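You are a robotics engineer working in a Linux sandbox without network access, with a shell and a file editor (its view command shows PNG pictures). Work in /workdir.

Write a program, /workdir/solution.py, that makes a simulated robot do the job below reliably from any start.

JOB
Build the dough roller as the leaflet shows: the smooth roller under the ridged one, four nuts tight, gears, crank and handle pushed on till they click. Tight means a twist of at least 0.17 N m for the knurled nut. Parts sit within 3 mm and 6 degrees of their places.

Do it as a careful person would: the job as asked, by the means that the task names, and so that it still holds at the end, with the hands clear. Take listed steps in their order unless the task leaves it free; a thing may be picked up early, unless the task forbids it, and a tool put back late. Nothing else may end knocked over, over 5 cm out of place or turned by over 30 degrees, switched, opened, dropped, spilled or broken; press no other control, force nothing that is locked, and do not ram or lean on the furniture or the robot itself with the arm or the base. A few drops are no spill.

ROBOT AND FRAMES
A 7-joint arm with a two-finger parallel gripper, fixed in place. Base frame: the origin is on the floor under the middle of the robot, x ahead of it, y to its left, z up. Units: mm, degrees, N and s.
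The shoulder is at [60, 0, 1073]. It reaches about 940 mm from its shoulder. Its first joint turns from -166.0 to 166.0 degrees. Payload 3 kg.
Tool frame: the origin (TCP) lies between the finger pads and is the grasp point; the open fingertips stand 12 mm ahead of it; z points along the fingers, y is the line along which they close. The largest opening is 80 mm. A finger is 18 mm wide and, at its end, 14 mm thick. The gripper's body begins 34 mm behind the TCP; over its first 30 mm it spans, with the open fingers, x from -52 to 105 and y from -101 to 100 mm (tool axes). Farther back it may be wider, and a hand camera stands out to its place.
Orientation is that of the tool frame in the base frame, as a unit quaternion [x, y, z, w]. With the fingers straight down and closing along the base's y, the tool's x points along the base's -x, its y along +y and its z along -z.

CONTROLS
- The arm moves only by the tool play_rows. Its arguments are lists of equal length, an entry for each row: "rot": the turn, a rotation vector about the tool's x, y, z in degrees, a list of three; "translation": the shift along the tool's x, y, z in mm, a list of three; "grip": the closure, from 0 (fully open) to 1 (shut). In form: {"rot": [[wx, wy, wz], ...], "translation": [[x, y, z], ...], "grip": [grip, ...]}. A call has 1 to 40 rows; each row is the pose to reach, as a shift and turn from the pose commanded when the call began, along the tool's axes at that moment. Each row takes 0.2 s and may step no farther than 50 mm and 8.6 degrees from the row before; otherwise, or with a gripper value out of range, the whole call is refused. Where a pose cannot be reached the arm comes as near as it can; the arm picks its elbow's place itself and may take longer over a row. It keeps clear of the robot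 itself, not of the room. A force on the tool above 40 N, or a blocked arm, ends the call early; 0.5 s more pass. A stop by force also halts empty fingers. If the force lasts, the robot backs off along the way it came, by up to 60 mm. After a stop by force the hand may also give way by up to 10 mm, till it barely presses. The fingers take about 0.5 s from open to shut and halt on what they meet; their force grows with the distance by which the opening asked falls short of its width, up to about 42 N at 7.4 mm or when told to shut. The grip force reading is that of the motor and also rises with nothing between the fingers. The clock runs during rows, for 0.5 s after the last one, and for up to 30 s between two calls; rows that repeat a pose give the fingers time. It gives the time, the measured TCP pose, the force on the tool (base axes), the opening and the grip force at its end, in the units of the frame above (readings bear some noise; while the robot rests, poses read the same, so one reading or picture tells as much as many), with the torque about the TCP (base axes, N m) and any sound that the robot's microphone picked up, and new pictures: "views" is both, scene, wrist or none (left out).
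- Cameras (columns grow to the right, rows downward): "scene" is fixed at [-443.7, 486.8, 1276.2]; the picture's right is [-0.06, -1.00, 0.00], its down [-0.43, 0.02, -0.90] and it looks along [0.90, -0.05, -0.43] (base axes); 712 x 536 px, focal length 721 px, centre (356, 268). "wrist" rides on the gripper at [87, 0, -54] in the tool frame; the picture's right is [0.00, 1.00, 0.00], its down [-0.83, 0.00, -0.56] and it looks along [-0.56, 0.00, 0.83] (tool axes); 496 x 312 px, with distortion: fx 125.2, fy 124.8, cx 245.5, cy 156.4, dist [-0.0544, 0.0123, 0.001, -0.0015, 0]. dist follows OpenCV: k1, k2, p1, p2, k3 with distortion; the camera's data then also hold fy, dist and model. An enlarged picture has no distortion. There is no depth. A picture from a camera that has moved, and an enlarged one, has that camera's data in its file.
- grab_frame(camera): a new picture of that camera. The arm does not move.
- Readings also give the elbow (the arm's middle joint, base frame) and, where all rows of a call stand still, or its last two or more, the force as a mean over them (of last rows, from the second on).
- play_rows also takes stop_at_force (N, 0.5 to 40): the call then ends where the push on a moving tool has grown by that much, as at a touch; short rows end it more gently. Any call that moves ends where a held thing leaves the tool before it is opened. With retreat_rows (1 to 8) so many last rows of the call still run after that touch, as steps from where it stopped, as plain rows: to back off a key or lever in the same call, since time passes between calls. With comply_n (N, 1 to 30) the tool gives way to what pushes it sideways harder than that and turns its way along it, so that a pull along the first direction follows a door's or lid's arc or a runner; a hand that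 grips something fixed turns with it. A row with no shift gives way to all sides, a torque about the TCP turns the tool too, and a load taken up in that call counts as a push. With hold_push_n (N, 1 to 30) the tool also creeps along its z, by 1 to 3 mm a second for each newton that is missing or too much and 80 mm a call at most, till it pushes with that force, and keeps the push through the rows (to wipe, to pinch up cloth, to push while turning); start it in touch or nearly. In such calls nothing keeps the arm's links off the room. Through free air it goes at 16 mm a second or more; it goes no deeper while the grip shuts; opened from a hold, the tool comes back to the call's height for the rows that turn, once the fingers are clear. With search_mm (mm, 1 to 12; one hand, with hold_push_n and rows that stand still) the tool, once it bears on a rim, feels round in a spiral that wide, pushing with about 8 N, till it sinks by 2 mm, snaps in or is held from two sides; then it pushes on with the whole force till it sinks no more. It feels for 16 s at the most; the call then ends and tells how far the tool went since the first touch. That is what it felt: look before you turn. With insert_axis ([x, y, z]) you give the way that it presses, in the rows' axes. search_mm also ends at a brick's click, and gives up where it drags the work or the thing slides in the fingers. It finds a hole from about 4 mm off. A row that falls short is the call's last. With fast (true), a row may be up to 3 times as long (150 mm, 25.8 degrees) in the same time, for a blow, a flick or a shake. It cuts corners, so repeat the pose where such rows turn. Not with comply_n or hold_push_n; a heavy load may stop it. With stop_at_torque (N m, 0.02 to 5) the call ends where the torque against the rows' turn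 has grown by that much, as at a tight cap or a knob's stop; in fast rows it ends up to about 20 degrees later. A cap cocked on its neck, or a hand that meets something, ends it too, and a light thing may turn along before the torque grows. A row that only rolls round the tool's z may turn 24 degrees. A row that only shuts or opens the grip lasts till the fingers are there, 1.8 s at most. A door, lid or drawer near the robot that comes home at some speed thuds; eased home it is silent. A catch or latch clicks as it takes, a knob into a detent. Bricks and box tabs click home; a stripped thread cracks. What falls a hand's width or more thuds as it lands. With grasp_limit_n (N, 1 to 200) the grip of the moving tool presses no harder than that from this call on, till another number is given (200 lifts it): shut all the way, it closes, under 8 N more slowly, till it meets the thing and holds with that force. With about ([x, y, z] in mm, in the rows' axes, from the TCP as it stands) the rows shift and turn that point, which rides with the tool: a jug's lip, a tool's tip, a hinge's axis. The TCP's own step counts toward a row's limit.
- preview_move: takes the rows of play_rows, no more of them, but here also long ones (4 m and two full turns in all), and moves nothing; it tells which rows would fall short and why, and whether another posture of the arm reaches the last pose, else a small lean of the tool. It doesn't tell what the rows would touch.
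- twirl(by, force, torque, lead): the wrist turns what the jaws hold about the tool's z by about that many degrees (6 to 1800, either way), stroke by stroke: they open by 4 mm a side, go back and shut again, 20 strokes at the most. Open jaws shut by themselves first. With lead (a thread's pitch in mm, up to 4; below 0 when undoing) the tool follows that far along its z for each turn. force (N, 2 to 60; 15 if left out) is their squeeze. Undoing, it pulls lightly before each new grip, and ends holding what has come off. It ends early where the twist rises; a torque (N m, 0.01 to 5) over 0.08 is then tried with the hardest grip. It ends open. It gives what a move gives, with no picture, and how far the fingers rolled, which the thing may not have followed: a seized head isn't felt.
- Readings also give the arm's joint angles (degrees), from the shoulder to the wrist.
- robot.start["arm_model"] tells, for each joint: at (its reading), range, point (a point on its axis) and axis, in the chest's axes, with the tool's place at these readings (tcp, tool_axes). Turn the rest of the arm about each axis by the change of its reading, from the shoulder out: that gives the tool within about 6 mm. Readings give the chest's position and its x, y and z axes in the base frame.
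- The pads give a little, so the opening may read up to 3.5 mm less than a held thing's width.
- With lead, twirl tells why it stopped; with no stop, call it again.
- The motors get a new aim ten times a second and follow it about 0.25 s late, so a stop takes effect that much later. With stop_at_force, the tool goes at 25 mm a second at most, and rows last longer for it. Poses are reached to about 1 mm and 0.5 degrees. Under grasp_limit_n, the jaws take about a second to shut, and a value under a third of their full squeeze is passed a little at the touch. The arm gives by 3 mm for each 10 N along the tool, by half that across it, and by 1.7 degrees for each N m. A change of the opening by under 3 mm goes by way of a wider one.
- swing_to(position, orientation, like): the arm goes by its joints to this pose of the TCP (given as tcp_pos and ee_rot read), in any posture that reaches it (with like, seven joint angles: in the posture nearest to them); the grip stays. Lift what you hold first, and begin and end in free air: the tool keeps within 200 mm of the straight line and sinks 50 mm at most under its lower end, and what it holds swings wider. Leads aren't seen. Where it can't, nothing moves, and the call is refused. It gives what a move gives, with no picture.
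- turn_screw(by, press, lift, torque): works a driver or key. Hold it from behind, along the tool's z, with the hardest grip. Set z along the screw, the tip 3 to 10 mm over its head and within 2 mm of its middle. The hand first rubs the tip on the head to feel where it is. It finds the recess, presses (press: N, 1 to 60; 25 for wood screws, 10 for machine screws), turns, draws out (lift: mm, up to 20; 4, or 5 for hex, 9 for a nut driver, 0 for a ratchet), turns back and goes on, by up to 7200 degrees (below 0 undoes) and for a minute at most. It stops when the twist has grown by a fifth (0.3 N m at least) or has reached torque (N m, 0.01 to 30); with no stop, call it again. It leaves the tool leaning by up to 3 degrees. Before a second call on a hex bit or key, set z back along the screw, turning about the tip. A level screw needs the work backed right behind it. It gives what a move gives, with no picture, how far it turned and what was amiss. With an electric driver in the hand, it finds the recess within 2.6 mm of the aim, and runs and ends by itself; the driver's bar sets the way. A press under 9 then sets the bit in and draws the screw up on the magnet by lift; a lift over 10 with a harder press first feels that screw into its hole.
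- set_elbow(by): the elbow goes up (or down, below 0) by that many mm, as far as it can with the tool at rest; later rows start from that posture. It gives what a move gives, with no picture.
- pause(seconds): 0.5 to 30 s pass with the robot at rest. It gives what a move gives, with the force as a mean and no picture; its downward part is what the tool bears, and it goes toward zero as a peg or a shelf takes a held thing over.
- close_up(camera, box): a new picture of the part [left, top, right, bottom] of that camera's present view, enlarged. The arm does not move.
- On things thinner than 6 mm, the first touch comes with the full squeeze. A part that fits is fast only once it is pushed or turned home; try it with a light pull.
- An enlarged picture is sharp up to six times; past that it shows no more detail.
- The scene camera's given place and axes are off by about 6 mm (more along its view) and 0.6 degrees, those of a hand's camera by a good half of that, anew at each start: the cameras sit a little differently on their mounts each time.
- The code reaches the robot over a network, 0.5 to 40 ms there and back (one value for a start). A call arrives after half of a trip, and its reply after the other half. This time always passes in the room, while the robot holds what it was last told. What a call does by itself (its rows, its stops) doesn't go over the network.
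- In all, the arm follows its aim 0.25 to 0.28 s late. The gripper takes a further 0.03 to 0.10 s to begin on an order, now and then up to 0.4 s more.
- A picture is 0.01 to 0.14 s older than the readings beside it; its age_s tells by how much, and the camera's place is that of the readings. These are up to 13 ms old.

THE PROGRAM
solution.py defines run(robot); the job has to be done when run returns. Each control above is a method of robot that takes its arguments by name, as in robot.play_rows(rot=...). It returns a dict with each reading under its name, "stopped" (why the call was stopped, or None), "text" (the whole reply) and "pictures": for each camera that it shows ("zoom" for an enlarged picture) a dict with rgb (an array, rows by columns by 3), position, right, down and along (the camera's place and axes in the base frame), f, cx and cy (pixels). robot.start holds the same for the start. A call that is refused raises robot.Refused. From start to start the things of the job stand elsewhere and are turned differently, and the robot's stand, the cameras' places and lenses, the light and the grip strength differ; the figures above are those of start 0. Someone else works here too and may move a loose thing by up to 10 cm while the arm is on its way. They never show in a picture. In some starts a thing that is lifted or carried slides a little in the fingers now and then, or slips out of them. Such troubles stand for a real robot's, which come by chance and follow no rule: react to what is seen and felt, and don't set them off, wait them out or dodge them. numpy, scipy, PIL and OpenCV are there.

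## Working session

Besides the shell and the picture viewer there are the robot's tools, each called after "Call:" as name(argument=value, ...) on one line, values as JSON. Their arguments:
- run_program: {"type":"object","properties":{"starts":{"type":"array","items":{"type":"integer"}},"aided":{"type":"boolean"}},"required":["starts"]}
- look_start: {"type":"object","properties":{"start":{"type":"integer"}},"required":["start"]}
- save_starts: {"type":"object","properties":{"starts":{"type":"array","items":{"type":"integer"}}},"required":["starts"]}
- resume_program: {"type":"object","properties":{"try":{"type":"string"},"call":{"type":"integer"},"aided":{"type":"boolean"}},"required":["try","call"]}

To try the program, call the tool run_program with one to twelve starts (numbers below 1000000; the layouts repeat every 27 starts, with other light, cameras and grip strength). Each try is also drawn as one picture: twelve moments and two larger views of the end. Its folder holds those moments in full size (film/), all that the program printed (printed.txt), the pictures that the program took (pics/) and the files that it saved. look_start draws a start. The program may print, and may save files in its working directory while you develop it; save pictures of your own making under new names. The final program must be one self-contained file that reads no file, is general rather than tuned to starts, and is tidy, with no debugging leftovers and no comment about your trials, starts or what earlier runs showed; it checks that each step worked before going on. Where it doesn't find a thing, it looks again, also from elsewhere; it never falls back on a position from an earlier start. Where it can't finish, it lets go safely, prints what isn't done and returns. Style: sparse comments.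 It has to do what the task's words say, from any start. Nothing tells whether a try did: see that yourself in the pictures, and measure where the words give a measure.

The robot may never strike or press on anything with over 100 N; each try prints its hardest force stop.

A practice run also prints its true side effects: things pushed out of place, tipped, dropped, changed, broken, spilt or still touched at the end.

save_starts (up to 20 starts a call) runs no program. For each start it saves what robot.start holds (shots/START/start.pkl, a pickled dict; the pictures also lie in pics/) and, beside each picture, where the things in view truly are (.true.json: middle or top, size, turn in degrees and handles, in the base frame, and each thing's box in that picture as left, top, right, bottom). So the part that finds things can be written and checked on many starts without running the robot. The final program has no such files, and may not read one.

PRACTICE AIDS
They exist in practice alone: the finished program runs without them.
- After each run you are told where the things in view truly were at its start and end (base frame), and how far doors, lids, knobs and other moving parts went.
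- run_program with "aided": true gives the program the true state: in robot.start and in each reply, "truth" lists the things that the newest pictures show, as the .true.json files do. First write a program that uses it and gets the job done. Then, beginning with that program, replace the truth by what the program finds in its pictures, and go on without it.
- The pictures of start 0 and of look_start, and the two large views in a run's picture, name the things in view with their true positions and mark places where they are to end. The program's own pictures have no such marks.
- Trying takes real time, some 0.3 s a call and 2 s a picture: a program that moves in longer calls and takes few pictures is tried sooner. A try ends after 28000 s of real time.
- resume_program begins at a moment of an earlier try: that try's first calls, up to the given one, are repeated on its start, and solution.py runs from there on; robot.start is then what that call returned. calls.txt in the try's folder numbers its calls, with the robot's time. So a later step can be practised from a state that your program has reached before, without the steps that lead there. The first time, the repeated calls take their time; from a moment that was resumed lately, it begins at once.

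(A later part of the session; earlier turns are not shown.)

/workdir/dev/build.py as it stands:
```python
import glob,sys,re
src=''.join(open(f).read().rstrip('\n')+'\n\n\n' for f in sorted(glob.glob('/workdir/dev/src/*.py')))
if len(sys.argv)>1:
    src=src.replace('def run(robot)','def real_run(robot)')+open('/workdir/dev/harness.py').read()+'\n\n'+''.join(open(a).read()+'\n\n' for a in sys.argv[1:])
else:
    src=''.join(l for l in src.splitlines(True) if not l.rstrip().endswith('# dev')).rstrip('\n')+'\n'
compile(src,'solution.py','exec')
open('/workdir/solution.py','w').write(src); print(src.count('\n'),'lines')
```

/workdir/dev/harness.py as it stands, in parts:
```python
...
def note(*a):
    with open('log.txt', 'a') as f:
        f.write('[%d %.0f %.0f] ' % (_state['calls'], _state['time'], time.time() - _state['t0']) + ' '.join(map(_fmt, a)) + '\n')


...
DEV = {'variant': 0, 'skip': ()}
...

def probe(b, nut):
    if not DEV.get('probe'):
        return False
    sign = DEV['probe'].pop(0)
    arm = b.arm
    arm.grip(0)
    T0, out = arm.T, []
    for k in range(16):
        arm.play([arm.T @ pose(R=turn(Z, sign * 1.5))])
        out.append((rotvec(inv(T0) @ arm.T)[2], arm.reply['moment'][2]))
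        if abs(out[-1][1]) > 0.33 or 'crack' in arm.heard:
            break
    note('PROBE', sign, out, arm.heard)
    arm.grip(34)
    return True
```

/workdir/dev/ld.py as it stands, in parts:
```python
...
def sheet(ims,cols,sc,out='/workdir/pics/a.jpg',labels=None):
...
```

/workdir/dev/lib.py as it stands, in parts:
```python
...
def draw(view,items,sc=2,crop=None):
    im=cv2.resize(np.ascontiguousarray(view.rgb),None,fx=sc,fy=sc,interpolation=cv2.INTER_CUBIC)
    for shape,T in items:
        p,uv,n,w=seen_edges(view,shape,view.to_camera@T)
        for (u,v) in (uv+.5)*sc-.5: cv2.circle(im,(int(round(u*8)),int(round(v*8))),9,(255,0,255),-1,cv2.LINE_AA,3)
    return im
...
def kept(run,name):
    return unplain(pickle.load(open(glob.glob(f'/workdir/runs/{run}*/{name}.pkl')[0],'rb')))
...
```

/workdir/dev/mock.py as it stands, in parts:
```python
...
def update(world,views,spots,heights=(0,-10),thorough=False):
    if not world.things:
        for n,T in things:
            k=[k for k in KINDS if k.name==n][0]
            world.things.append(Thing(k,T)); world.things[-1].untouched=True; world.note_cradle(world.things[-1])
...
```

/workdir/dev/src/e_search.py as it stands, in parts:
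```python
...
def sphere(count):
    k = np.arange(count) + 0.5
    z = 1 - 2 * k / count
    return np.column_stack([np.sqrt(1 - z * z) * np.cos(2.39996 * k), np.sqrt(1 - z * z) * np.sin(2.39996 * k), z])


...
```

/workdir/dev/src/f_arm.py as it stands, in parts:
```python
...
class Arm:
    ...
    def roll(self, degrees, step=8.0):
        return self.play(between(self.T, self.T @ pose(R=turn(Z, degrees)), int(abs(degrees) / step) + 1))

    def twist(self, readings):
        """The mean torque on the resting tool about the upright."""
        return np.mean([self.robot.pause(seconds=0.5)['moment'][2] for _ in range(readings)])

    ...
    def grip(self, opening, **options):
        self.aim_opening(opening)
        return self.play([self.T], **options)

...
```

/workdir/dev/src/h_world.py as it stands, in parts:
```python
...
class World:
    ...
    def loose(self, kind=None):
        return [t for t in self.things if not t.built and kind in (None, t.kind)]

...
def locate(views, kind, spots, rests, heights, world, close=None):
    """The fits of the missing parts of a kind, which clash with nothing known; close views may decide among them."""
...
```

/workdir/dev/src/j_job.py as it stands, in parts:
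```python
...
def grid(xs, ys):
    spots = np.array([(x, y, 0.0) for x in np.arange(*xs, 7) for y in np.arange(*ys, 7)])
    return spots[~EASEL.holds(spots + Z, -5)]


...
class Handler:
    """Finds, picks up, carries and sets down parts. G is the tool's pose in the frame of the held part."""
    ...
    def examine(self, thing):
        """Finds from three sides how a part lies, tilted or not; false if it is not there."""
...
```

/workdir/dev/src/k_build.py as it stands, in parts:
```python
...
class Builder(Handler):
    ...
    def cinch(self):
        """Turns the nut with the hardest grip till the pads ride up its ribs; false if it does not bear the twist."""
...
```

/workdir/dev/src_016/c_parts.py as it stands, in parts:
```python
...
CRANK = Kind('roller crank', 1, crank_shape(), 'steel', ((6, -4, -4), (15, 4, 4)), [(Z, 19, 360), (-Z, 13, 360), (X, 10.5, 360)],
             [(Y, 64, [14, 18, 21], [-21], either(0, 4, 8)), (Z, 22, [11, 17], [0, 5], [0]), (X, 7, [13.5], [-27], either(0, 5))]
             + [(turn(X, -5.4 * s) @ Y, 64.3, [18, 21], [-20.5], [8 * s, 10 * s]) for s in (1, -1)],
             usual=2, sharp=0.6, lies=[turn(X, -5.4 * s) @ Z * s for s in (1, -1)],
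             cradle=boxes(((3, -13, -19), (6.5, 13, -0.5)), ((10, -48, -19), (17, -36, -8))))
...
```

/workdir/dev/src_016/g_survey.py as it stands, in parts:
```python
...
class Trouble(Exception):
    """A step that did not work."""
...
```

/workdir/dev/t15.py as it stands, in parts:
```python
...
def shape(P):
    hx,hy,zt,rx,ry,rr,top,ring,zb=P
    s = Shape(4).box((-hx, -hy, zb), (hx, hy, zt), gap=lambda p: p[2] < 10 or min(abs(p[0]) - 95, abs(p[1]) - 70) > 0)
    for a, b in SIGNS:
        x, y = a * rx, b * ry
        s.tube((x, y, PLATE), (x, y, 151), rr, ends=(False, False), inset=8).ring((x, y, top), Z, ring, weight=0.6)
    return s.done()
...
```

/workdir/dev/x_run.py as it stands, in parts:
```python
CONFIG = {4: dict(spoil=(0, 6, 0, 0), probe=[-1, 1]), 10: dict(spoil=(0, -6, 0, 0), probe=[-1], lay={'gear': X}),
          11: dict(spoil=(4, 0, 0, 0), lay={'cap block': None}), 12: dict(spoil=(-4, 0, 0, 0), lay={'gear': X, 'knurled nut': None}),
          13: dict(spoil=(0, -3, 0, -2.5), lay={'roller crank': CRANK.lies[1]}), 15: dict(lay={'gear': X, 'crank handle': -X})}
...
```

```bash
cd /workdir/dev; cat > t23.py <<'E'
from lib import *
import lib,time
d=kept('016_start10','round532'); views=d['views']; place=d['place']; print(len(views),place)
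kind=CRANK; w=World()
place=np.array([352,0,12.])
tilts = [(up, (kind.paint.mean(0) - kind.shape.corners).dot(up).max(), 360) for up in sphere(60)]
spots, heights = grid(*place[:2, None] + [-42, 43]), {-10, 0}
for rests in (kind.rests,tilts):
    t=time.time(); fs=locate(views,kind,spots,rests,heights,w,views); print('%.0fs'%(time.time()-t),[(f.share,f.T[:3,3],f.T[2,:3]) for f in fs])
ims=[draw(v,[(kind.shape,f.T) for f in fs]) for v in views]
sheet(ims,2,0.6)
E
timeout 500 python t23.py 2>&1 | tail; cat ld.py | tail -20
```

```text
2 [355.12 -12.04   0.  ]
  found roller crank 1.042457875286372 0.7109366369345093 [354.28   9.08  -0.  ] [1. 0. 0.]
5s [(0.7109366369345093, array([354.28,   9.08,  -0.  ]), array([1., 0., 0.]))]
  found roller crank 1.3848981302473333 0.9503240371329404 [340.35   6.89  27.37] [-0.49  0.06  0.87]
5s [(0.9503240371329404, array([340.35,   6.89,  27.37]), array([-0.49,  0.06,  0.87]))]
import pickle,numpy as np,cv2,sys
def load(run): return pickle.load(open(f'/workdir/runs/{run}/log.pkl','rb'))
def pic(r): return list(r['pictures'].values())[0]
def sheet(ims,cols,sc,out='/workdir/pics/a.jpg',labels=None):
    h=max(i.shape[0] for i in ims); w=max(i.shape[1] for i in ims); o=[]
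    for k,i in enumerate(ims):
        c=np.zeros((h,w,3),np.uint8); c[:i.shape[0],:i.shape[1]]=i[...,::-1]
        c=cv2.resize(c,None,fx=sc,fy=sc,interpolation=cv2.INTER_CUBIC if sc>1 else cv2.INTER_AREA)
        if labels: cv2.putText(c,str(labels[k]),(4,14),0,.5,(0,255,255),1)
        o.append(c)
    while len(o)%cols: o.append(np.zeros_like(o[0]))
    cv2.imwrite(out,np.vstack([np.hstack(o[i:i+cols]) for i in range(0,len(o),cols)]),[cv2.IMWRITE_JPEG_QUALITY,92])
```

```bash
cd /workdir/dev; python - <<'E'
s=open('harness.py').read()
i=s.index('def probe(b, nut)')
s=s[:i]+'''def probe(b, nut):
    if not DEV.get('probe') or not DEV['probe'].pop(0):
        return
    arm = b.arm
    arm.roll(max(0 - arm.q[6], 0))
    arm.grip(0)
    q0, out, ws = arm.q[6], [], []
    for k in range(16):
        arm.roll(-3)
        out.append(arm.twist(5))
        ws.append(arm.width)
    note('PROBE undo', arm.q[6] - q0, np.array(out), np.array(ws))
    arm.grip(34)
    nut.tight = b.cinch()
    if not nut.tight:
        raise Trouble('PROBE left it loose')
'''
open('harness.py','w').write(s)
open('x_run.py','w').write('''CONFIG = {4: dict(probe=[1, 0, 0, 1]), 12: dict(probe=[0, 1, 0, 0]), 7: dict(probe=[0, 0, 1, 0]), 10: dict(probe=[1]), 11: dict(probe=[0, 1, 1]),
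          15: dict(probe=[0, 0, 0, 1]), 17: dict(exam=0, probe=[1]), 18: dict(exam=1, probe=[1])}


def configure(start):
    DEV.update(CONFIG.get(start, {}))
    stock = Handler.take_stock

    def take_stock(self, *a):
        stock(self, *a)
        if 'exam' in DEV:
            for t in self.world.loose()[DEV.pop('exam')::2]:
                self.examine(t)
                t.examined = False
    Handler.take_stock = take_stock
''')
E
python build.py x_run.py; cp -r src src_018
```

```text
2512 lines
```

Call:
run_program(starts=[4,7,10,11,12,15,17,18])

```text
start 4: the program ran to its end; ended at 2151 s after 1052 calls; force stops 0; side effects: none; picture: runs/018_start4/film.png
truly, at the start (base frame, mm): feed block middle [496.0, 637.0, 790.0], turned 103.0 degrees; outlet ramp middle [402.0, 722.0, 777.0], turned -44.0 degrees; tall block middle [121.0, 666.0, 767.0], turned 33.0 degrees; tall block middle [253.0, 460.0, 779.0], turned 36.0 degrees; middle block middle [155.0, 586.0, 773.0], turned -15.0 degrees; middle block middle [316.0, 769.0, 773.0], turned -47.0 degrees; cap block middle [204.0, 667.0, 764.0], turned -90.0 degrees; cap block middle [493.0, 277.0, 764.0], turned 45.0 degrees; smooth roller middle [423.0, 288.0, 774.0], turned -135.0 degrees; ridged roller middle [590.0, 121.0, 774.0], turned -135.0 degrees; guard plate middle [316.0, 585.0, 772.0], turned -45.0 degrees; gear middle [693.0, 162.0, 772.0], turned -135.0 degrees; gear middle [746.0, 215.0, 772.0], turned -135.0 degrees; roller crank middle [784.0, 137.0, 771.0], turned -135.0 degrees; crank handle middle [733.0, 70.0, 767.0], turned -135.0 degrees; knurled nut middle [535.0, 106.0, 759.0], turned -120.0 degrees
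truly, at the end (base frame, mm): feed block middle [573.0, 430.0, 806.0], turned 135.0 degrees; outlet ramp middle [505.0, 363.0, 793.0], turned -45.0 degrees; tall block middle [592.0, 343.0, 795.0], turned 135.0 degrees; tall block middle [486.0, 450.0, 795.0], turned -46.0 degrees; middle block middle [485.0, 450.0, 844.0], turned -45.0 degrees; middle block middle [592.0, 344.0, 844.0], turned -45.0 degrees; cap block middle [485.0, 450.0, 877.0], turned -44.0 degrees; cap block middle [592.0, 344.0, 877.0], turned 135.0 degrees; smooth roller middle [550.0, 386.0, 823.0], turned 45.0 degrees; ridged roller middle [544.0, 392.0, 865.0], turned -135.0 degrees; guard plate middle [538.0, 397.0, 902.0], turned -45.0 degrees; gear middle [605.0, 330.0, 823.0], turned 45.0 degrees; gear middle [606.0, 330.0, 865.0], turned -135.0 degrees; roller crank middle [619.0, 303.0, 804.0], turned -135.0 degrees; crank handle middle [624.0, 284.0, 781.0], turned 45.0 degrees; knurled nut middle [467.0, 431.0, 900.0], turned -150.0 degrees

start 7: the program ran to its end; ended at 2521 s after 1158 calls; force stops 0; side effects: none; picture: runs/018_start7/film.png
truly, at the start (base frame, mm): feed block middle [264.0, 733.0, 790.0], turned 158.0 degrees; outlet ramp middle [404.0, 599.0, 777.0], turned -166.0 degrees; tall block middle [182.0, 623.0, 779.0], turned -71.0 degrees; tall block middle [113.0, 512.0, 779.0], turned 110.0 degrees; middle block middle [23.0, 559.0, 761.0], turned -125.0 degrees; middle block middle [449.0, 514.0, 773.0], turned -6.0 degrees; cap block middle [240.0, 366.0, 764.0], turned 75.0 degrees; cap block middle [376.0, 450.0, 764.0], turned -28.0 degrees; smooth roller middle [388.0, 252.0, 774.0], turned -135.0 degrees; ridged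 roller middle [555.0, 85.0, 774.0], turned -135.0 degrees; guard plate middle [281.0, 549.0, 772.0], turned -45.0 degrees; gear middle [658.0, 126.0, 772.0], turned -135.0 degrees; gear middle [711.0, 179.0, 772.0], turned -135.0 degrees; roller crank middle [748.0, 101.0, 771.0], turned -135.0 degrees; crank handle middle [698.0, 34.0, 767.0], turned -135.0 degrees; knurled nut middle [647.0, 313.0, 759.0], turned 120.0 degrees
truly, at the end (base frame, mm): feed block middle [537.0, 396.0, 806.0], turned 135.0 degrees; outlet ramp middle [468.0, 329.0, 793.0], turned -45.0 degrees; tall block middle [556.0, 309.0, 795.0], turned 134.0 degrees; tall block middle [450.0, 417.0, 795.0], turned 134.0 degrees; middle block middle [450.0, 416.0, 844.0], turned -46.0 degrees; middle block middle [556.0, 309.0, 844.0], turned -45.0 degrees; cap block middle [555.0, 310.0, 877.0], turned 135.0 degrees; cap block middle [450.0, 416.0, 877.0], turned -46.0 degrees; smooth roller middle [513.0, 352.0, 823.0], turned 45.0 degrees; ridged roller middle [497.0, 369.0, 865.0], turned 44.0 degrees; guard plate middle [502.0, 363.0, 902.0], turned -45.0 degrees; gear middle [569.0, 296.0, 823.0], turned -135.0 degrees; gear middle [266.0, 478.0, 758.0], turned 75.0 degrees; roller crank middle [748.0, 102.0, 771.0], turned -135.0 degrees; crank handle middle [697.0, 34.0, 767.0], turned -135.0 degrees; knurled nut middle [431.0, 397.0, 899.0], turned 74.0 degrees
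Stopped: the gear is not where it was. Not done: gear, roller crank, crank handle.

start 10: the program ran to its end; ended at 5497 s after 2145 calls; force stops 2, the hardest at 40 N; side effects: none; picture: runs/018_start10/film.png
truly, at the start (base frame, mm): feed block middle [216.0, 484.0, 790.0], turned -47.0 degrees; outlet ramp middle [566.0, 530.0, 777.0], turned 132.0 degrees; tall block middle [319.0, 452.0, 779.0], turned 118.0 degrees; tall block middle [202.0, 605.0, 767.0], turned -62.0 degrees; middle block middle [415.0, 356.0, 773.0], turned 127.0 degrees; middle block middle [473.0, 405.0, 773.0], turned 47.0 degrees; cap block middle [382.0, 396.0, 764.0], turned 168.0 degrees; cap block middle [486.0, 300.0, 764.0], turned -143.0 degrees; smooth roller middle [494.0, 217.0, 774.0], turned -135.0 degrees; ridged roller middle [661.0, 50.0, 774.0], turned -135.0 degrees; guard plate middle [387.0, 514.0, 772.0], turned -45.0 degrees; gear middle [764.0, 91.0, 772.0], turned -135.0 degrees; gear middle [817.0, 144.0, 772.0], turned -135.0 degrees; roller crank middle [855.0, 66.0, 771.0], turned -135.0 degrees; crank handle middle [804.0, -1.0, 767.0], turned -135.0 degrees; knurled nut middle [742.0, 265.0, 759.0], turned 72.0 degrees
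truly, at the end (base frame, mm): feed block middle [642.0, 359.0, 806.0], turned -45.0 degrees; outlet ramp middle [574.0, 292.0, 793.0], turned -46.0 degrees; tall block middle [556.0, 379.0, 795.0], turned 135.0 degrees; tall block middle [660.0, 273.0, 795.0], turned 135.0 degrees; middle block middle [555.0, 379.0, 844.0], turned 135.0 degrees; middle block middle [660.0, 272.0, 844.0], turned 134.0 degrees; cap block middle [661.0, 272.0, 877.0], turned 135.0 degrees; cap block middle [555.0, 379.0, 877.0], turned 136.0 degrees; smooth roller middle [618.0, 314.0, 823.0], turned 45.0 degrees; ridged roller middle [612.0, 321.0, 865.0], turned -135.0 degrees; guard plate middle [608.0, 326.0, 902.0], turned -46.0 degrees; roller crank middle [691.0, 236.0, 802.0], turned -135.0 degrees; crank handle middle [804.0, -5.0, 767.0], turned -136.0 degrees; knurled nut middle [680.0, 291.0, 900.0], turned -101.0 degrees; knurled nut middle [536.0, 360.0, 900.0], turned -170.0 degrees; knurled nut middle [574.0, 398.0, 900.0], turned 109.0 degrees
Stopped: no grasp of the crank handle suits its place. Not done: crank handle.

start 11: the program ran to its end; ended at 2286 s after 1202 calls; force stops 0; side effects: none; picture: runs/018_start11/film.png
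truly, at the start (base frame, mm): feed block middle [183.0, 768.0, 787.0], turned 164.0 degrees; outlet ramp middle [371.0, 643.0, 777.0], turned 64.0 degrees; tall block middle [89.0, 671.0, 775.0], turned 63.0 degrees; tall block middle [320.0, 744.0, 779.0], turned 48.0 degrees; middle block middle [136.0, 506.0, 773.0], turned 145.0 degrees; middle block middle [225.0, 379.0, 773.0], turned 42.0 degrees; cap block middle [112.0, 576.0, 764.0], turned -149.0 degrees; cap block middle [341.0, 499.0, 764.0], turned -65.0 degrees; smooth roller middle [352.0, 287.0, 774.0], turned -135.0 degrees; ridged roller middle [520.0, 120.0, 774.0], turned -135.0 degrees; guard plate middle [245.0, 585.0, 772.0], turned -45.0 degrees; gear middle [622.0, 161.0, 772.0], turned -135.0 degrees; gear middle [675.0, 214.0, 772.0], turned -135.0 degrees; roller crank middle [713.0, 137.0, 771.0], turned -135.0 degrees; crank handle middle [662.0, 69.0, 767.0], turned -135.0 degrees; knurled nut middle [541.0, 275.0, 759.0], turned 57.0 degrees
truly, at the end (base frame, mm): feed block middle [502.0, 431.0, 806.0], turned 135.0 degrees; outlet ramp middle [435.0, 363.0, 793.0], turned -45.0 degrees; tall block middle [521.0, 344.0, 795.0], turned 135.0 degrees; tall block middle [415.0, 451.0, 795.0], turned -45.0 degrees; middle block middle [415.0, 450.0, 844.0], turned 133.0 degrees; middle block middle [521.0, 344.0, 844.0], turned 135.0 degrees; cap block middle [415.0, 451.0, 877.0], turned 135.0 degrees; cap block middle [521.0, 345.0, 877.0], turned -45.0 degrees; smooth roller middle [480.0, 385.0, 823.0], turned -135.0 degrees; ridged roller middle [473.0, 392.0, 865.0], turned -135.0 degrees; guard plate middle [468.0, 397.0, 902.0], turned -45.0 degrees; gear middle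 [622.0, 161.0, 772.0], turned -135.0 degrees; gear middle [675.0, 214.0, 772.0], turned -135.0 degrees; roller crank middle [713.0, 137.0, 771.0], turned -135.0 degrees; crank handle middle [663.0, 69.0, 767.0], turned -135.0 degrees; knurled nut middle [502.0, 325.0, 900.0], turned 103.0 degrees
Stopped: the knurled nut did not go into its place. Not done: knurled nut, gear, gear, roller crank, crank handle.

start 12: the program ran to its end; ended at 2055 s after 946 calls; force stops 0; side effects: none; picture: runs/018_start12/film.png
truly, at the start (base frame, mm): feed block middle [386.0, 720.0, 790.0], turned -57.0 degrees; outlet ramp middle [578.0, 702.0, 777.0], turned 174.0 degrees; tall block middle [194.0, 659.0, 767.0], turned -135.0 degrees; tall block middle [287.0, 653.0, 779.0], turned 130.0 degrees; middle block middle [235.0, 535.0, 773.0], turned 12.0 degrees; middle block middle [236.0, 709.0, 761.0], turned 35.0 degrees; cap block middle [372.0, 396.0, 764.0], turned -94.0 degrees; cap block middle [443.0, 441.0, 764.0], turned 168.0 degrees; smooth roller middle [494.0, 287.0, 774.0], turned -135.0 degrees; ridged roller middle [661.0, 120.0, 774.0], turned -135.0 degrees; guard plate middle [387.0, 585.0, 772.0], turned -45.0 degrees; gear middle [764.0, 161.0, 772.0], turned -135.0 degrees; gear middle [817.0, 214.0, 772.0], turned -135.0 degrees; roller crank middle [855.0, 137.0, 771.0], turned -135.0 degrees; crank handle middle [804.0, 69.0, 767.0], turned -135.0 degrees; knurled nut middle [727.0, 245.0, 759.0], turned -55.0 degrees
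truly, at the end (base frame, mm): feed block middle [644.0, 430.0, 806.0], turned -45.0 degrees; outlet ramp middle [576.0, 363.0, 793.0], turned -45.0 degrees; tall block middle [662.0, 344.0, 795.0], turned -45.0 degrees; tall block middle [556.0, 450.0, 795.0], turned 134.0 degrees; middle block middle [557.0, 450.0, 844.0], turned -45.0 degrees; middle block middle [662.0, 344.0, 844.0], turned -45.0 degrees; cap block middle [557.0, 450.0, 877.0], turned -45.0 degrees; cap block middle [662.0, 345.0, 877.0], turned 135.0 degrees; smooth roller middle [620.0, 386.0, 823.0], turned -135.0 degrees; ridged roller middle [614.0, 392.0, 865.0], turned -135.0 degrees; guard plate middle [609.0, 397.0, 902.0], turned -46.0 degrees; gear middle [675.0, 330.0, 823.0], turned 45.0 degrees; gear middle [676.0, 331.0, 865.0], turned -135.0 degrees; roller crank middle [686.0, 301.0, 806.0], turned -135.0 degrees; crank handle middle [687.0, 278.0, 786.0], turned 45.0 degrees; knurled nut middle [576.0, 469.0, 900.0], turned -78.0 degrees

start 15: the program ran to its end; ended at 2205 s after 979 calls; force stops 0; side effects: none; picture: runs/018_start15/film.png
truly, at the start (base frame, mm): feed block middle [231.0, 676.0, 786.0], turned 86.0 degrees; outlet ramp middle [450.0, 481.0, 777.0], turned -1.0 degrees; tall block middle [215.0, 404.0, 779.0], turned -41.0 degrees; tall block middle [153.0, 443.0, 779.0], turned -45.0 degrees; middle block middle [327.0, 333.0, 773.0], turned 42.0 degrees; middle block middle [257.0, 321.0, 773.0], turned 89.0 degrees; cap block middle [143.0, 618.0, 752.0], turned 38.0 degrees; cap block middle [91.0, 569.0, 752.0], turned -88.0 degrees; smooth roller middle [388.0, 181.0, 774.0], turned -135.0 degrees; ridged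 roller middle [555.0, 14.0, 774.0], turned -135.0 degrees; guard plate middle [281.0, 479.0, 772.0], turned -45.0 degrees; gear middle [658.0, 55.0, 772.0], turned -135.0 degrees; gear middle [711.0, 108.0, 772.0], turned -135.0 degrees; roller crank middle [748.0, 31.0, 771.0], turned -135.0 degrees; crank handle middle [698.0, -37.0, 767.0], turned -135.0 degrees; knurled nut middle [569.0, 67.0, 759.0], turned 51.0 degrees
truly, at the end (base frame, mm): feed block middle [538.0, 326.0, 806.0], turned 135.0 degrees; outlet ramp middle [469.0, 258.0, 793.0], turned -45.0 degrees; tall block middle [451.0, 345.0, 795.0], turned 135.0 degrees; tall block middle [556.0, 238.0, 795.0], turned 135.0 degrees; middle block middle [450.0, 345.0, 844.0], turned -45.0 degrees; middle block middle [557.0, 238.0, 844.0], turned 135.0 degrees; cap block middle [451.0, 345.0, 877.0], turned -46.0 degrees; cap block middle [557.0, 237.0, 877.0], turned -45.0 degrees; smooth roller middle [514.0, 281.0, 823.0], turned -135.0 degrees; ridged roller middle [508.0, 287.0, 865.0], turned -135.0 degrees; guard plate middle [504.0, 291.0, 902.0], turned -45.0 degrees; gear middle [570.0, 225.0, 865.0], turned -135.0 degrees; gear middle [569.0, 225.0, 823.0], turned 45.0 degrees; roller crank middle [580.0, 195.0, 807.0], turned -135.0 degrees; crank handle middle [580.0, 172.0, 788.0], turned 45.0 degrees; knurled nut middle [470.0, 363.0, 900.0], turned 18.0 degrees

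start 17: the program ran to its end; ended at 2564 s after 1215 calls; force stops 1, the hardest at 40 N; side effects: none; picture: runs/018_start17/film.png
truly, at the start (base frame, mm): feed block middle [312.0, 814.0, 790.0], turned -48.0 degrees; outlet ramp middle [489.0, 672.0, 777.0], turned -143.0 degrees; tall block middle [154.0, 760.0, 773.0], turned 67.0 degrees; tall block middle [153.0, 585.0, 779.0], turned -45.0 degrees; middle block middle [141.0, 619.0, 773.0], turned 131.0 degrees; middle block middle [90.0, 702.0, 761.0], turned 147.0 degrees; cap block middle [40.0, 619.0, 760.0], turned 17.0 degrees; cap block middle [379.0, 533.0, 764.0], turned 88.0 degrees; smooth roller middle [388.0, 323.0, 774.0], turned -135.0 degrees; ridged roller middle [555.0, 156.0, 774.0], turned -135.0 degrees; guard plate middle [281.0, 620.0, 772.0], turned -45.0 degrees; gear middle [658.0, 197.0, 772.0], turned -135.0 degrees; gear middle [711.0, 250.0, 772.0], turned -135.0 degrees; roller crank middle [748.0, 172.0, 771.0], turned -135.0 degrees; crank handle middle [698.0, 105.0, 767.0], turned -135.0 degrees; knurled nut middle [527.0, 568.0, 759.0], turned -65.0 degrees
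truly, at the end (base frame, mm): feed block middle [538.0, 466.0, 806.0], turned -45.0 degrees; outlet ramp middle [469.0, 399.0, 793.0], turned -45.0 degrees; tall block middle [556.0, 379.0, 795.0], turned 135.0 degrees; tall block middle [450.0, 485.0, 795.0], turned -45.0 degrees; middle block middle [450.0, 485.0, 844.0], turned 135.0 degrees; middle block middle [556.0, 379.0, 844.0], turned 135.0 degrees; cap block middle [451.0, 485.0, 877.0], turned -45.0 degrees; cap block middle [556.0, 379.0, 877.0], turned 136.0 degrees; smooth roller middle [515.0, 421.0, 823.0], turned -135.0 degrees; ridged roller middle [508.0, 427.0, 865.0], turned -135.0 degrees; guard plate middle [504.0, 434.0, 902.0], turned -45.0 degrees; gear middle [657.0, 196.0, 772.0], turned -135.0 degrees; gear middle [710.0, 249.0, 772.0], turned -135.0 degrees; roller crank middle [749.0, 172.0, 771.0], turned -135.0 degrees; crank handle middle [698.0, 104.0, 767.0], turned -135.0 degrees; knurled nut middle [158.0, 581.0, 759.0], turned -113.0 degrees
Stopped: the knurled nut did not go into its place. Not done: knurled nut, gear, gear, roller crank, crank handle.

start 18: the program ran to its end; ended at 2249 s after 932 calls; force stops 0; side effects: none; picture: runs/018_start18/film.png
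truly, at the start (base frame, mm): feed block middle [292.0, 743.0, 786.0], turned -2.0 degrees; outlet ramp middle [540.0, 567.0, 777.0], turned 56.0 degrees; tall block middle [114.0, 568.0, 774.0], turned 76.0 degrees; tall block middle [223.0, 620.0, 779.0], turned -121.0 degrees; middle block middle [210.0, 473.0, 773.0], turned 108.0 degrees; middle block middle [487.0, 687.0, 773.0], turned 27.0 degrees; cap block middle [286.0, 429.0, 764.0], turned -59.0 degrees; cap block middle [366.0, 373.0, 764.0], turned -45.0 degrees; smooth roller middle [459.0, 252.0, 774.0], turned -135.0 degrees; ridged roller middle [626.0, 85.0, 774.0], turned -135.0 degrees; guard plate middle [351.0, 549.0, 772.0], turned -45.0 degrees; gear middle [728.0, 126.0, 772.0], turned -135.0 degrees; gear middle [781.0, 179.0, 772.0], turned -135.0 degrees; roller crank middle [819.0, 101.0, 771.0], turned -135.0 degrees; crank handle middle [769.0, 34.0, 767.0], turned -135.0 degrees; knurled nut middle [718.0, 233.0, 759.0], turned 156.0 degrees
truly, at the end (base frame, mm): feed block middle [608.0, 397.0, 806.0], turned -45.0 degrees; outlet ramp middle [540.0, 329.0, 793.0], turned -45.0 degrees; tall block middle [521.0, 416.0, 795.0], turned -45.0 degrees; tall block middle [627.0, 310.0, 795.0], turned 135.0 degrees; middle block middle [627.0, 309.0, 844.0], turned 135.0 degrees; middle block middle [520.0, 416.0, 844.0], turned -45.0 degrees; cap block middle [627.0, 309.0, 877.0], turned -45.0 degrees; cap block middle [521.0, 416.0, 877.0], turned -46.0 degrees; smooth roller middle [584.0, 352.0, 823.0], turned 45.0 degrees; ridged roller middle [578.0, 358.0, 865.0], turned -135.0 degrees; guard plate middle [573.0, 362.0, 902.0], turned -45.0 degrees; gear middle [640.0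, 296.0, 823.0], turned 45.0 degrees; gear middle [640.0, 296.0, 865.0], turned -135.0 degrees; roller crank middle [654.0, 270.0, 803.0], turned -135.0 degrees; crank handle middle [660.0, 251.0, 780.0], turned 46.0 degrees; knurled nut middle [540.0, 434.0, 900.0], turned 123.0 degrees
```

```bash
cd /workdir/dev; for s in 4 7 10 11 12 15 17 18; do echo "== $s"; grep -h "TROUBLE" ../runs/018_start$s/log.txt | cut -c1-110 | sed 's/TROUBLE//' | head -30; done
```

```text
== 4
== 7
[919 1961 4997]  something lies where the gear was to be set down
[968 2075 5272]  the gear did not go into its place
[970 2084 5288]  the gear is not where it was
[985 2136 5410]  the gear is not where it was
[1048 2273 5659]  the gear did not go into its place
[1097 2376 5842]  the gear did not go into its place
[1143 2469 5966]  the gear slipped out
[1157 2517 6090]  the gear is not where it was
== 10
[834 1842 5022]  the roller crank slipped out
[934 2119 5652]  the crank handle slipped out
[1114 2637 6291]  no grasp of the crank handle suits its place
[1253 3046 6717]  no grasp of the crank handle suits its place
[1413 3509 7269]  no grasp of the crank handle suits its place
[1597 4012 7876]  no grasp of the crank handle suits its place
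[1794 4548 8527]  no grasp of the crank handle suits its place
[1960 5001 9117]  no grasp of the crank handle suits its place
[2144 5485 9758]  no grasp of the crank handle suits its place
== 11
[143 285 733]  the smooth roller is not where it was
[274 541 1131]  the fingers did not get hold of the cap block
[898 1761 4669]  the knurled nut did not go into its place
[940 1832 4781]  the knurled nut did not go into its place
[982 1904 4916]  the knurled nut did not go into its place
[1024 1976 5040]  the knurled nut did not go into its place
[1068 2057 5197]  the knurled nut did not go into its place
[1112 2133 5306]  the knurled nut did not go into its place
[1156 2209 5435]  the knurled nut did not go into its place
[1200 2283 5562]  the knurled nut did not go into its place
== 12
[47 100 362]  the fingers did not get hold of the outlet ramp
[718 1458 3746]  the knurled nut is not where it was
== 15
[48 96 383]  the fingers did not get hold of the knurled nut
[224 415 841]  the cap block slipped out
[857 1861 4753]  the roller crank slipped out
[921 2074 5082]  the roller crank slipped out
== 17
[912 2002 4598]  the knurled nut did not go into its place
[953 2077 4723]  the knurled nut did not go into its place
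[996 2160 4875]  the knurled nut did not go into its place
[1040 2251 5097]  the knurled nut did not go into its place
[1083 2329 5238]  the knurled nut did not go into its place
[1125 2402 5345]  the knurled nut did not go into its place
[1168 2476 5478]  the knurled nut did not go into its place
[1213 2561 5672]  the knurled nut did not go into its place
== 18
[708 1660 3688]  the knurled nut is not where it was
[795 1944 4310]  the fingers did not get hold of the gear
[897 2171 4719]  the crank handle did not go into its place
```

```bash
cd /workdir/dev; for s in 4 7 10 11 12 15 17 18; do echo "== $s"; grep -h -A1 "PROBE undo" ../runs/018_start$s/log.txt | grep PROBE | sed 's/  */ /g; s/0\././g' | cut -c1-230; done; echo; grep -h "cinch" ../runs/018_start{4,12}/log.txt | sed 's/  */ /g; s/0\././g'| cut -c1-260
```

```text
== 4
[449 855 2292] PROBE undo -44.90 [ .17 .14 .02 -.15 -.17 -.1 -.11 -.16 -.1 -.13 -.03 -.05 -.05 -.04 -.03 -.02] [22.5 21.8 21.9 21.9 22. 22. 22. 22. 22. 21.9 21.9 21.9 21.9 21.9 21.9 21.9]
[909 1910 5034] PROBE undo -44.30 [ .2 .2 .22 -.03 -.2 -.24 -.23 -.17 -.13 -.09 -.14 -.09 -.13 -.02 .09 .11] [22.4 22.1 21.8 21.4 21.4 21.5 22.1 22.3 22.5 22.8 22.6 23.2 23.2 23.2 23.2 22.9]
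== 7
[643 1408 3675] PROBE undo -45.80 [ .23 .08 -.23 -.2 -.24 -.18 -.09 -.15 -.04 -.06 -.05 -.06 -.06 -.05 .01 -.02] [21.5 21.5 21.6 21.7 21.7 21.7 21.3 21.3 21.3 21.3 21.3 21.3 21.3 21.3 21.3 21.3]
== 10
[469 904 2589] PROBE undo -45.20 [ .15 .23 .13 -.03 -.23 -.18 -.14 -.1 -.07 -.08 -.03 -.03 -.05 -.05 -.04 -.01] [22.4 21.9 21.5 21.5 21.6 21.5 21.5 21.5 21.5 21.5 21.5 21.5 21.5 21.5 21.5 21.5]
== 11
[561 1206 3029] PROBE undo -45.10 [ .18 .28 .01 -.16 -.2 -.16 -.18 -.04 -.08 -.05 -.05 -.02 -.02 -.01 -.01 .01] [22.3 21.8 21.4 21.7 21.7 21.7 21.7 21.7 21.7 21.7 21.7 21.7 21.7 21.7 21.7 21.7]
[800 1621 4279] PROBE undo -46.50 [ .24 .07 -.2 -.18 -.15 -.1 -.11 -.11 -.08 -.06 -.04 -.01 -.02 -.01 -.01 -.04] [21.7 21.5 21.5 21.5 21.5 21.5 21.5 21.5 21.5 21.5 21.5 21.5 21.5 21.5 21.5 21.5]
== 12
[583 1120 2938] PROBE undo -43.50 [ .19 .23 -. -.16 -.13 -.24 -.17 -.08 -.12 -.03 -.1 -.05 -.03 -.04 -.01 -.02] [22.2 21.9 21.5 21.6 21.6 21.6 21.6 21.6 21.6 21.6 21.6 21.4 21.4 21.4 21.4 21.4]
== 15
[751 1677 4336] PROBE undo -45.50 [ .21 .19 .08 -.18 -.17 -.16 -.14 -.09 -.1 -.08 -.05 -.03 -.01 -.02 -. .01] [22.3 21.7 21.5 21.6 21.6 21.6 21.6 21.6 21.6 21.6 21.3 21.3 21.3 21.3 21.3 21.3]
== 17
[576 1151 2700] PROBE undo -44.80 [ .23 .04 -.2 -.2 -.16 -.11 -.06 -.13 -.09 -.07 -.01 -.05 -.01 -.01 -.01 -.04] [21.9 21.7 21.7 21.8 21.8 21.7 21.7 21.7 21.7 21.7 21.7 21.7 21.7 21.7 21.7 21.7]
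== 18
[555 1139 2484] PROBE undo -45.30 [ .09 .11 .26 .05 -.12 -.19 -.15 -.16 -.12 -.11 -.11 -.08 -.07 -.04 -.04 -.04] [22.4 22.3 22.1 21.6 21.6 21.7 21.7 21.7 21.7 21.7 21.6 21.6 21.6 21.6 21.6 21.6]

[350 753 1874] cinch True 11.00 [ . -.06 -.1 -.14 -.08 .25 .28 .3 .16 .16] [22.8 22.7 22.5 21.9 21.6 21.6 21.7 22.2 22.2 22.4]
[498 912 2537] cinch True 11.40 [.12 .1 .11 .2 .19 .28 .15 .19 .2 ] [21.7 21.7 21.7 21.8 21.8 22. 22.2 22.3 22.6]
[585 1171 3188] cinch True 18.90 [ .02 .08 -.07 -. -.11 -.09 -.24 -.13 .07 .2 .19] [22.8 22.8 22.8 22.9 22.5 22.5 21.9 21.4 21.4 21.5 22.2]
[692 1448 3831] cinch True 3.00 [ .23 .1 .1 .01 -.07 -.08 -.19 -.14 -.22 -.15 .16 .25 .25 .22 .17] [22.8 22.9 22.9 23.2 22.9 22.9 22.7 22.6 22.2 21.8 21.8 21.9 21.9 22.3 22.6]
[810 1806 4616] cinch True 15.80 [-.07 -.1 -.25 .02 .23 .23 .17 .22 .15] [22.6 22. 21.9 21.8 21.9 21.9 22.1 22.4 22.7]
[958 1967 5244] cinch True 11.10 [-.04 -.16 -.15 -.05 .12 .26 .2 .22 .25] [22.6 22.4 22.2 21.7 21.7 21.8 21.6 21.9 22.6]
[392 760 1855] cinch True 37.00 [ .18 .11 .02 .1 -.1 . -.03 -.07 -.08 -.23 -.02 .11 .2 .27 .15 .22] [22.5 22.9 23. 23. 23. 23. 23. 22.7 22.4 21.9 21.5 21.5 21.6 21.9 22. 22.4]
[484 1018 2531] cinch True 21.70 [-.01 -.06 -.03 -.2 -.22 -.21 -.11 .09 .27 .28 .17 .16] [23.1 22.7 22.6 22.6 22.3 21.8 21.5 21.8 21.8 21.8 22.1 22.7]
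[647 1190 3217] cinch True 2.10 [ .01 -.11 -.04 -.05 -.22 -.14 .06 .21 .25 .36 .29 .22] [23.4 22.9 22.3 22.4 21.9 21.5 21.7 21.5 21.5 21.6 22. 22.2]
[698 1408 3689] cinch True -2.30 [.22 .27 .22 .22] [21.7 22.1 21.9 22.4]
[799 1712 4364] cinch True 15.90 [-.11 -.03 -.11 -.16 .02 .2 .34 .14 .16] [22.9 22.4 21.8 21.5 21.5 21.7 21.9 22. 22.3]
```

```bash
cd /workdir/dev; cat L; grep -n "STEP\|TROUBLE" ../runs/018_start11/log.txt | tail -12 | head -6; awk -F'[][ ]' '$2>=850 && $2<=945' ../runs/018_start11/log.txt | grep -v "^\[.*go " | sed 's/  */ /g' | cut -c1-210 | head -60
```

```text
#!/bin/bash
# usage: L run [from-pattern]
cat /workdir/runs/$1*/log.txt | sed -E 's/  +/ /g; s/\[ /[/g; s/ \]/]/g; s/stopped in row [0-9]+: the force on the tool changed.*/TOUCH/; s/stopped in row [0-9]+: the force on the tool passed.*/FORCE40/' | cut -c1-${W:-190}
289:[314 603 1256] STEP knurled nut
312:[380 847 1957] STEP knurled nut
337:[634 1286 3344] STEP knurled nut
362:[853 1679 4507] STEP knurled nut
398:[898 1761 4669] TROUBLE the knurled nut did not go into its place
432:[940 1832 4781] TROUBLE the knurled nut did not go into its place
[852 1679 4506] base now 0.88 893 [-0.01 -0.45 -0.11 0.07] [0.13 0.19 0.21 0.1 ]
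[853 1679 4507] placed knurled nut 0.99 69 0.88 [ 0.11 0.03 -0.83] [-1.12 0.54 0. ] [ 75.11 -26.97 147.17]
[853 1679 4507] STEP knurled nut
[853 1679 4507] plan knurled nut True 24.00 [0. 0. 8.] c1.3 tilt0 lean(-0.0 -0.0) spin30 z3 op39 sh0 | c1.6 tilt0 lean(+0.0 +0.0) spin75 z156 op30 sh0 |
[856 1684 4511] look knurled nut 0.81 0.88 moved [-0.97 -0.32 0. ] [-0. -0. -0.]
[856 1684 4511] plan knurled nut True 24.00 [0. 0. 8.] c1.3 tilt0 lean(-0.0 -0.0) spin30 z3 op39 sh0 | c1.6 tilt0 lean(+0.0 +0.0) spin75 z156 op30 sh0 |
[858 1689 4515] at grasp [-0.36 -0.44 0.02] [0.02 0.22 0.07] None
[859 1690 4517] gripped 21.70 24.00 [-0.13 -0.07 0.18]
[861 1692 4521] hold knurled nut 0.99 [-1.27 -0.15 0.41 0. 1.56 0. ] [0.72 0.15 0.54 0.86 0.86 1. ]
[861 1692 4521] fit c1.3 tilt0 lean(+0.0 +0.0) spin30 z156 op28 sh0 |
[864 1698 4531] hold knurled nut 0.99 [-2.11 -0.45 -0.28 0.05 1.43 -0. ] [0.77 0.16 0.57 0.85 0.85 1. ]
[865 1698 4532] base now 0.79 348 [-0.26 -0.42 -0.1 0.02] [0.2 0.16 0.22 0.13]
[867 1701 4536] before [ 0.35 -0.07 16.85] 0.45 None
[868 1705 4544] nut at [ 0. -0. 1.95] [-0.07 0.2 -0.59] [0. 0. 8.06] 
[869 1707 4549] fit c1.5 tilt0 lean(+0.0 +0.0) spin30 z156 op28 sh0 |
[871 1708 4551] hold knurled nut 0.99 [-2.18 -0.14 0.25 -0.02 1.53 0. ] [0.8 0.16 0.59 0.85 0.86 1. ]
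[872 1708 4552] base now 0.79 346 [ 0. -0.27 -0.1 0.01] [0.2 0.16 0.22 0.13]
[874 1711 4557] before [ 0.44 -0.57 16.87] 0.29 None
[875 1713 4560] nut at [ 0.58 -0.43 12.67] [ 0.14 -0.28 0.1 ] [0. 0. 8.25] stopped in row 5: the force on the tool changed by as much as was asked; the commanded pose now lies on the row's line, as far along as
[876 1717 4574] nut searched [-0.33 -0.5 -0.33] [-0.45 -0.39 2.65] the tool went since the first touch: [-0.7, 0.6, -13.0] | stopped in row 3: it sank and bears again, or is held from two sides; the commanded p
[881 1727 4593] elbow (1.01 0.18) [ 36.7 -4.8 36. 138.7 -2.9 36.2 29.9] [ 73.99 -3.76 -1.19 138.46 -7.91 36.66 33.69]
[882 1727 4594] relocate 0.80 2920 [-0.19 -1.78 -0.06] 0.15
[882 1727 4594] fit c1.4 tilt0 lean(+0.0 +0.0) spin90 z156 op28 sh0 |
[885 1732 4604] hold knurled nut 1.00 [-1.86 -0.74 0.2 0.03 1.18 -0. ] [0.79 0.14 0.56 0.83 0.84 1. ]
[886 1732 4605] base now 0.91 510 [ 0.47 0.8 0.11 -0.05] [0.12 0.14 0.22 0.1 ]
[888 1735 4609] before [ 0.67 0.08 17.09] 0.34 None
[889 1737 4614] nut at [ 0.04 0.29 11.19] [-0.85 0.28 -0.5 ] [0. 0. 8.41] stopped in row 8: the force on the tool changed by as much as was asked; the commanded pose now lies on the row's line, as far along as 
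[890 1744 4643] nut searched [-0.17 -0.5 -1.31] [-0.7 -1. 3.34] the tool went since the first touch: [-0.9, -0.4, -0.4] | stopped in row 3: it sank and bears again, or is held from two sides; the commanded pose
[893 1752 4656] elbow (0.91 0.25) [ 35.7 -4. 36.5 138.1 3.6 45.1 24.3] [ 72.36 -3.15 -0. 138.15 -0.01 44.97 27.07]
[895 1754 4660] hold knurled nut 0.99 [-2.05 -0.26 0.12 -0.02 1.27 0. ] [0.8 0.15 0.57 0.82 0.82 1. ]
[896 1758 4666] set down knurled nut [ 1.05 -0.59 -0.66] [ 1.48 -2.23 9.07] c1.0 tilt0 lean(-0.0 +0.0) spin90 z15 op28 sh0 |
[898 1761 4669] plan knurled nut True 24.00 [0. 0. 8.] c1.3 tilt0 lean(+0.0 +0.0) spin90 z15 op39 sh0 | c1.6 tilt0 lean(+0.0 +0.0) spin90 z156 op30 sh0 |
[900 1762 4671] look knurled nut 0.84 0.91 moved [ 1.65 -0.08 -0.01] [-0.02 0. -0. ]
[900 1762 4671] plan knurled nut True 24.00 [0. 0. 8.] c1.3 tilt0 lean(-0.0 -0.0) spin90 z15 op39 sh0 | c1.6 tilt0 lean(+0.0 +0.0) spin90 z156 op30 sh0 |
[902 1767 4674] at grasp [ 0.32 -0.02 0.93] [-0.23 -0.04 0.04] None
[903 1768 4677] gripped 21.30 24.00 [ 0.01 -0.23 0.1 ]
[905 1770 4681] hold knurled nut 0.99 [-1.79 -0.46 0.5 0.01 1.38 0. ] [0.79 0.15 0.58 0.84 0.85 1. ]
[905 1770 4681] fit c0.8 tilt0 lean(-0.0 +0.0) spin90 z157 op27 sh0 |
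[908 1777 4693] hold knurled nut 1.00 [-1.38 -0.53 -0.04 0.03 1.04 -0. ] [0.76 0.15 0.57 0.84 0.87 1. ]
[909 1777 4694] base now 0.93 505 [ 0.35 0.67 0.12 -0.08] [0.12 0.13 0.21 0.09]
[911 1780 4698] before [-1.26 -0.28 17.57] 0.20 None
[912 1783 4705] nut at [-0.76 0.07 1.47] [ 0.46 0.27 -0.49] [0. 0. 9.33] 
[913 1786 4709] fit c0.8 tilt0 lean(-0.0 +0.0) spin90 z157 op27 sh0 |
[915 1787 4712] hold knurled nut 1.00 [-1.65 -0.66 -0.09 0.01 1.19 -0. ] [0.77 0.15 0.57 0.84 0.86 1. ]
[916 1787 4712] base now 0.90 503 [ 0.54 0.83 0.18 -0.08] [0.12 0.13 0.21 0.09]
[918 1790 4716] before [-0.39 -0.66 16.93] 0.37 None
[919 1793 4723] nut at [-0.18 -0.32 1.13] [ 0.06 0.25 -0.32] [0. 0. 9.2] 
[924 1803 4737] elbow (2.02 0.16) [ 27.6 -5.7 45.6 138.6 -1.1 36.6 29.1] [ 74.11 -4. -1.19 138.73 -7.95 36.64 33.84]
[925 1803 4738] relocate 0.89 2921 [-0.3 -0.81 -0.16] -0.04
[925 1803 4739] fit c0.9 tilt0 lean(+0.0 -0.0) spin90 z157 op27 sh0 |
[928 1808 4745] hold knurled nut 1.00 [-1.75 -0.45 -0.03 0.03 1.06 -0. ] [0.77 0.15 0.57 0.84 0.85 1. ]
[929 1808 4745] base now 0.91 509 [0.38 0.19 0.17 0.08] [0.12 0.14 0.21 0.1 ]
[931 1812 4748] before [-0.36 0.12 17.6 ] 0.43 None
[932 1815 4755] nut at [0.36 0.68 1.5 ] [-0.82 0.04 -0.61] [0. 0. 9.14] 
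[935 1823 4769] elbow (2.27 0.61) [ 61.3 13.5 26.1 121. -8.1 46.7 46.5] [ 86.71 12.64 -0. 120.55 -0.02 46.79 41.44]
[937 1826 4773] hold knurled nut 1.00 [-1.71 -0.71 0.11 0.02 1.32 -0. ] [0.76 0.15 0.56 0.83 0.84 1. ]
[938 1829 4778] set down knurled nut [-0.03 -1.71 -0.53] [ 0.71 -0.28 1.3 ] c0.7 tilt0 lean(+0.0 -0.0) spin90 z16 op27 sh0 |
[940 1832 4782] plan knurled nut True 24.00 [0. 0. 8.] c1.3 tilt0 lean(+0.0 +0.0) spin90 z15 op39 sh0 | c1.6 tilt0 lean(+0.0 +0.0) spin90 z156 op30 sh0 |
[942 1833 4783] look knurled nut 0.85 0.77 moved [ 0.64 -1.41 -0. ] [-0.02 0. -0. ]
[942 1833 4783] plan knurled nut True 24.00 [0. 0. 8.] c1.3 tilt0 lean(-0.0 -0.0) spin90 z15 op39 sh0 | c1.6 tilt0 lean(+0.0 +0.0) spin90 z156 op30 sh0 |
```

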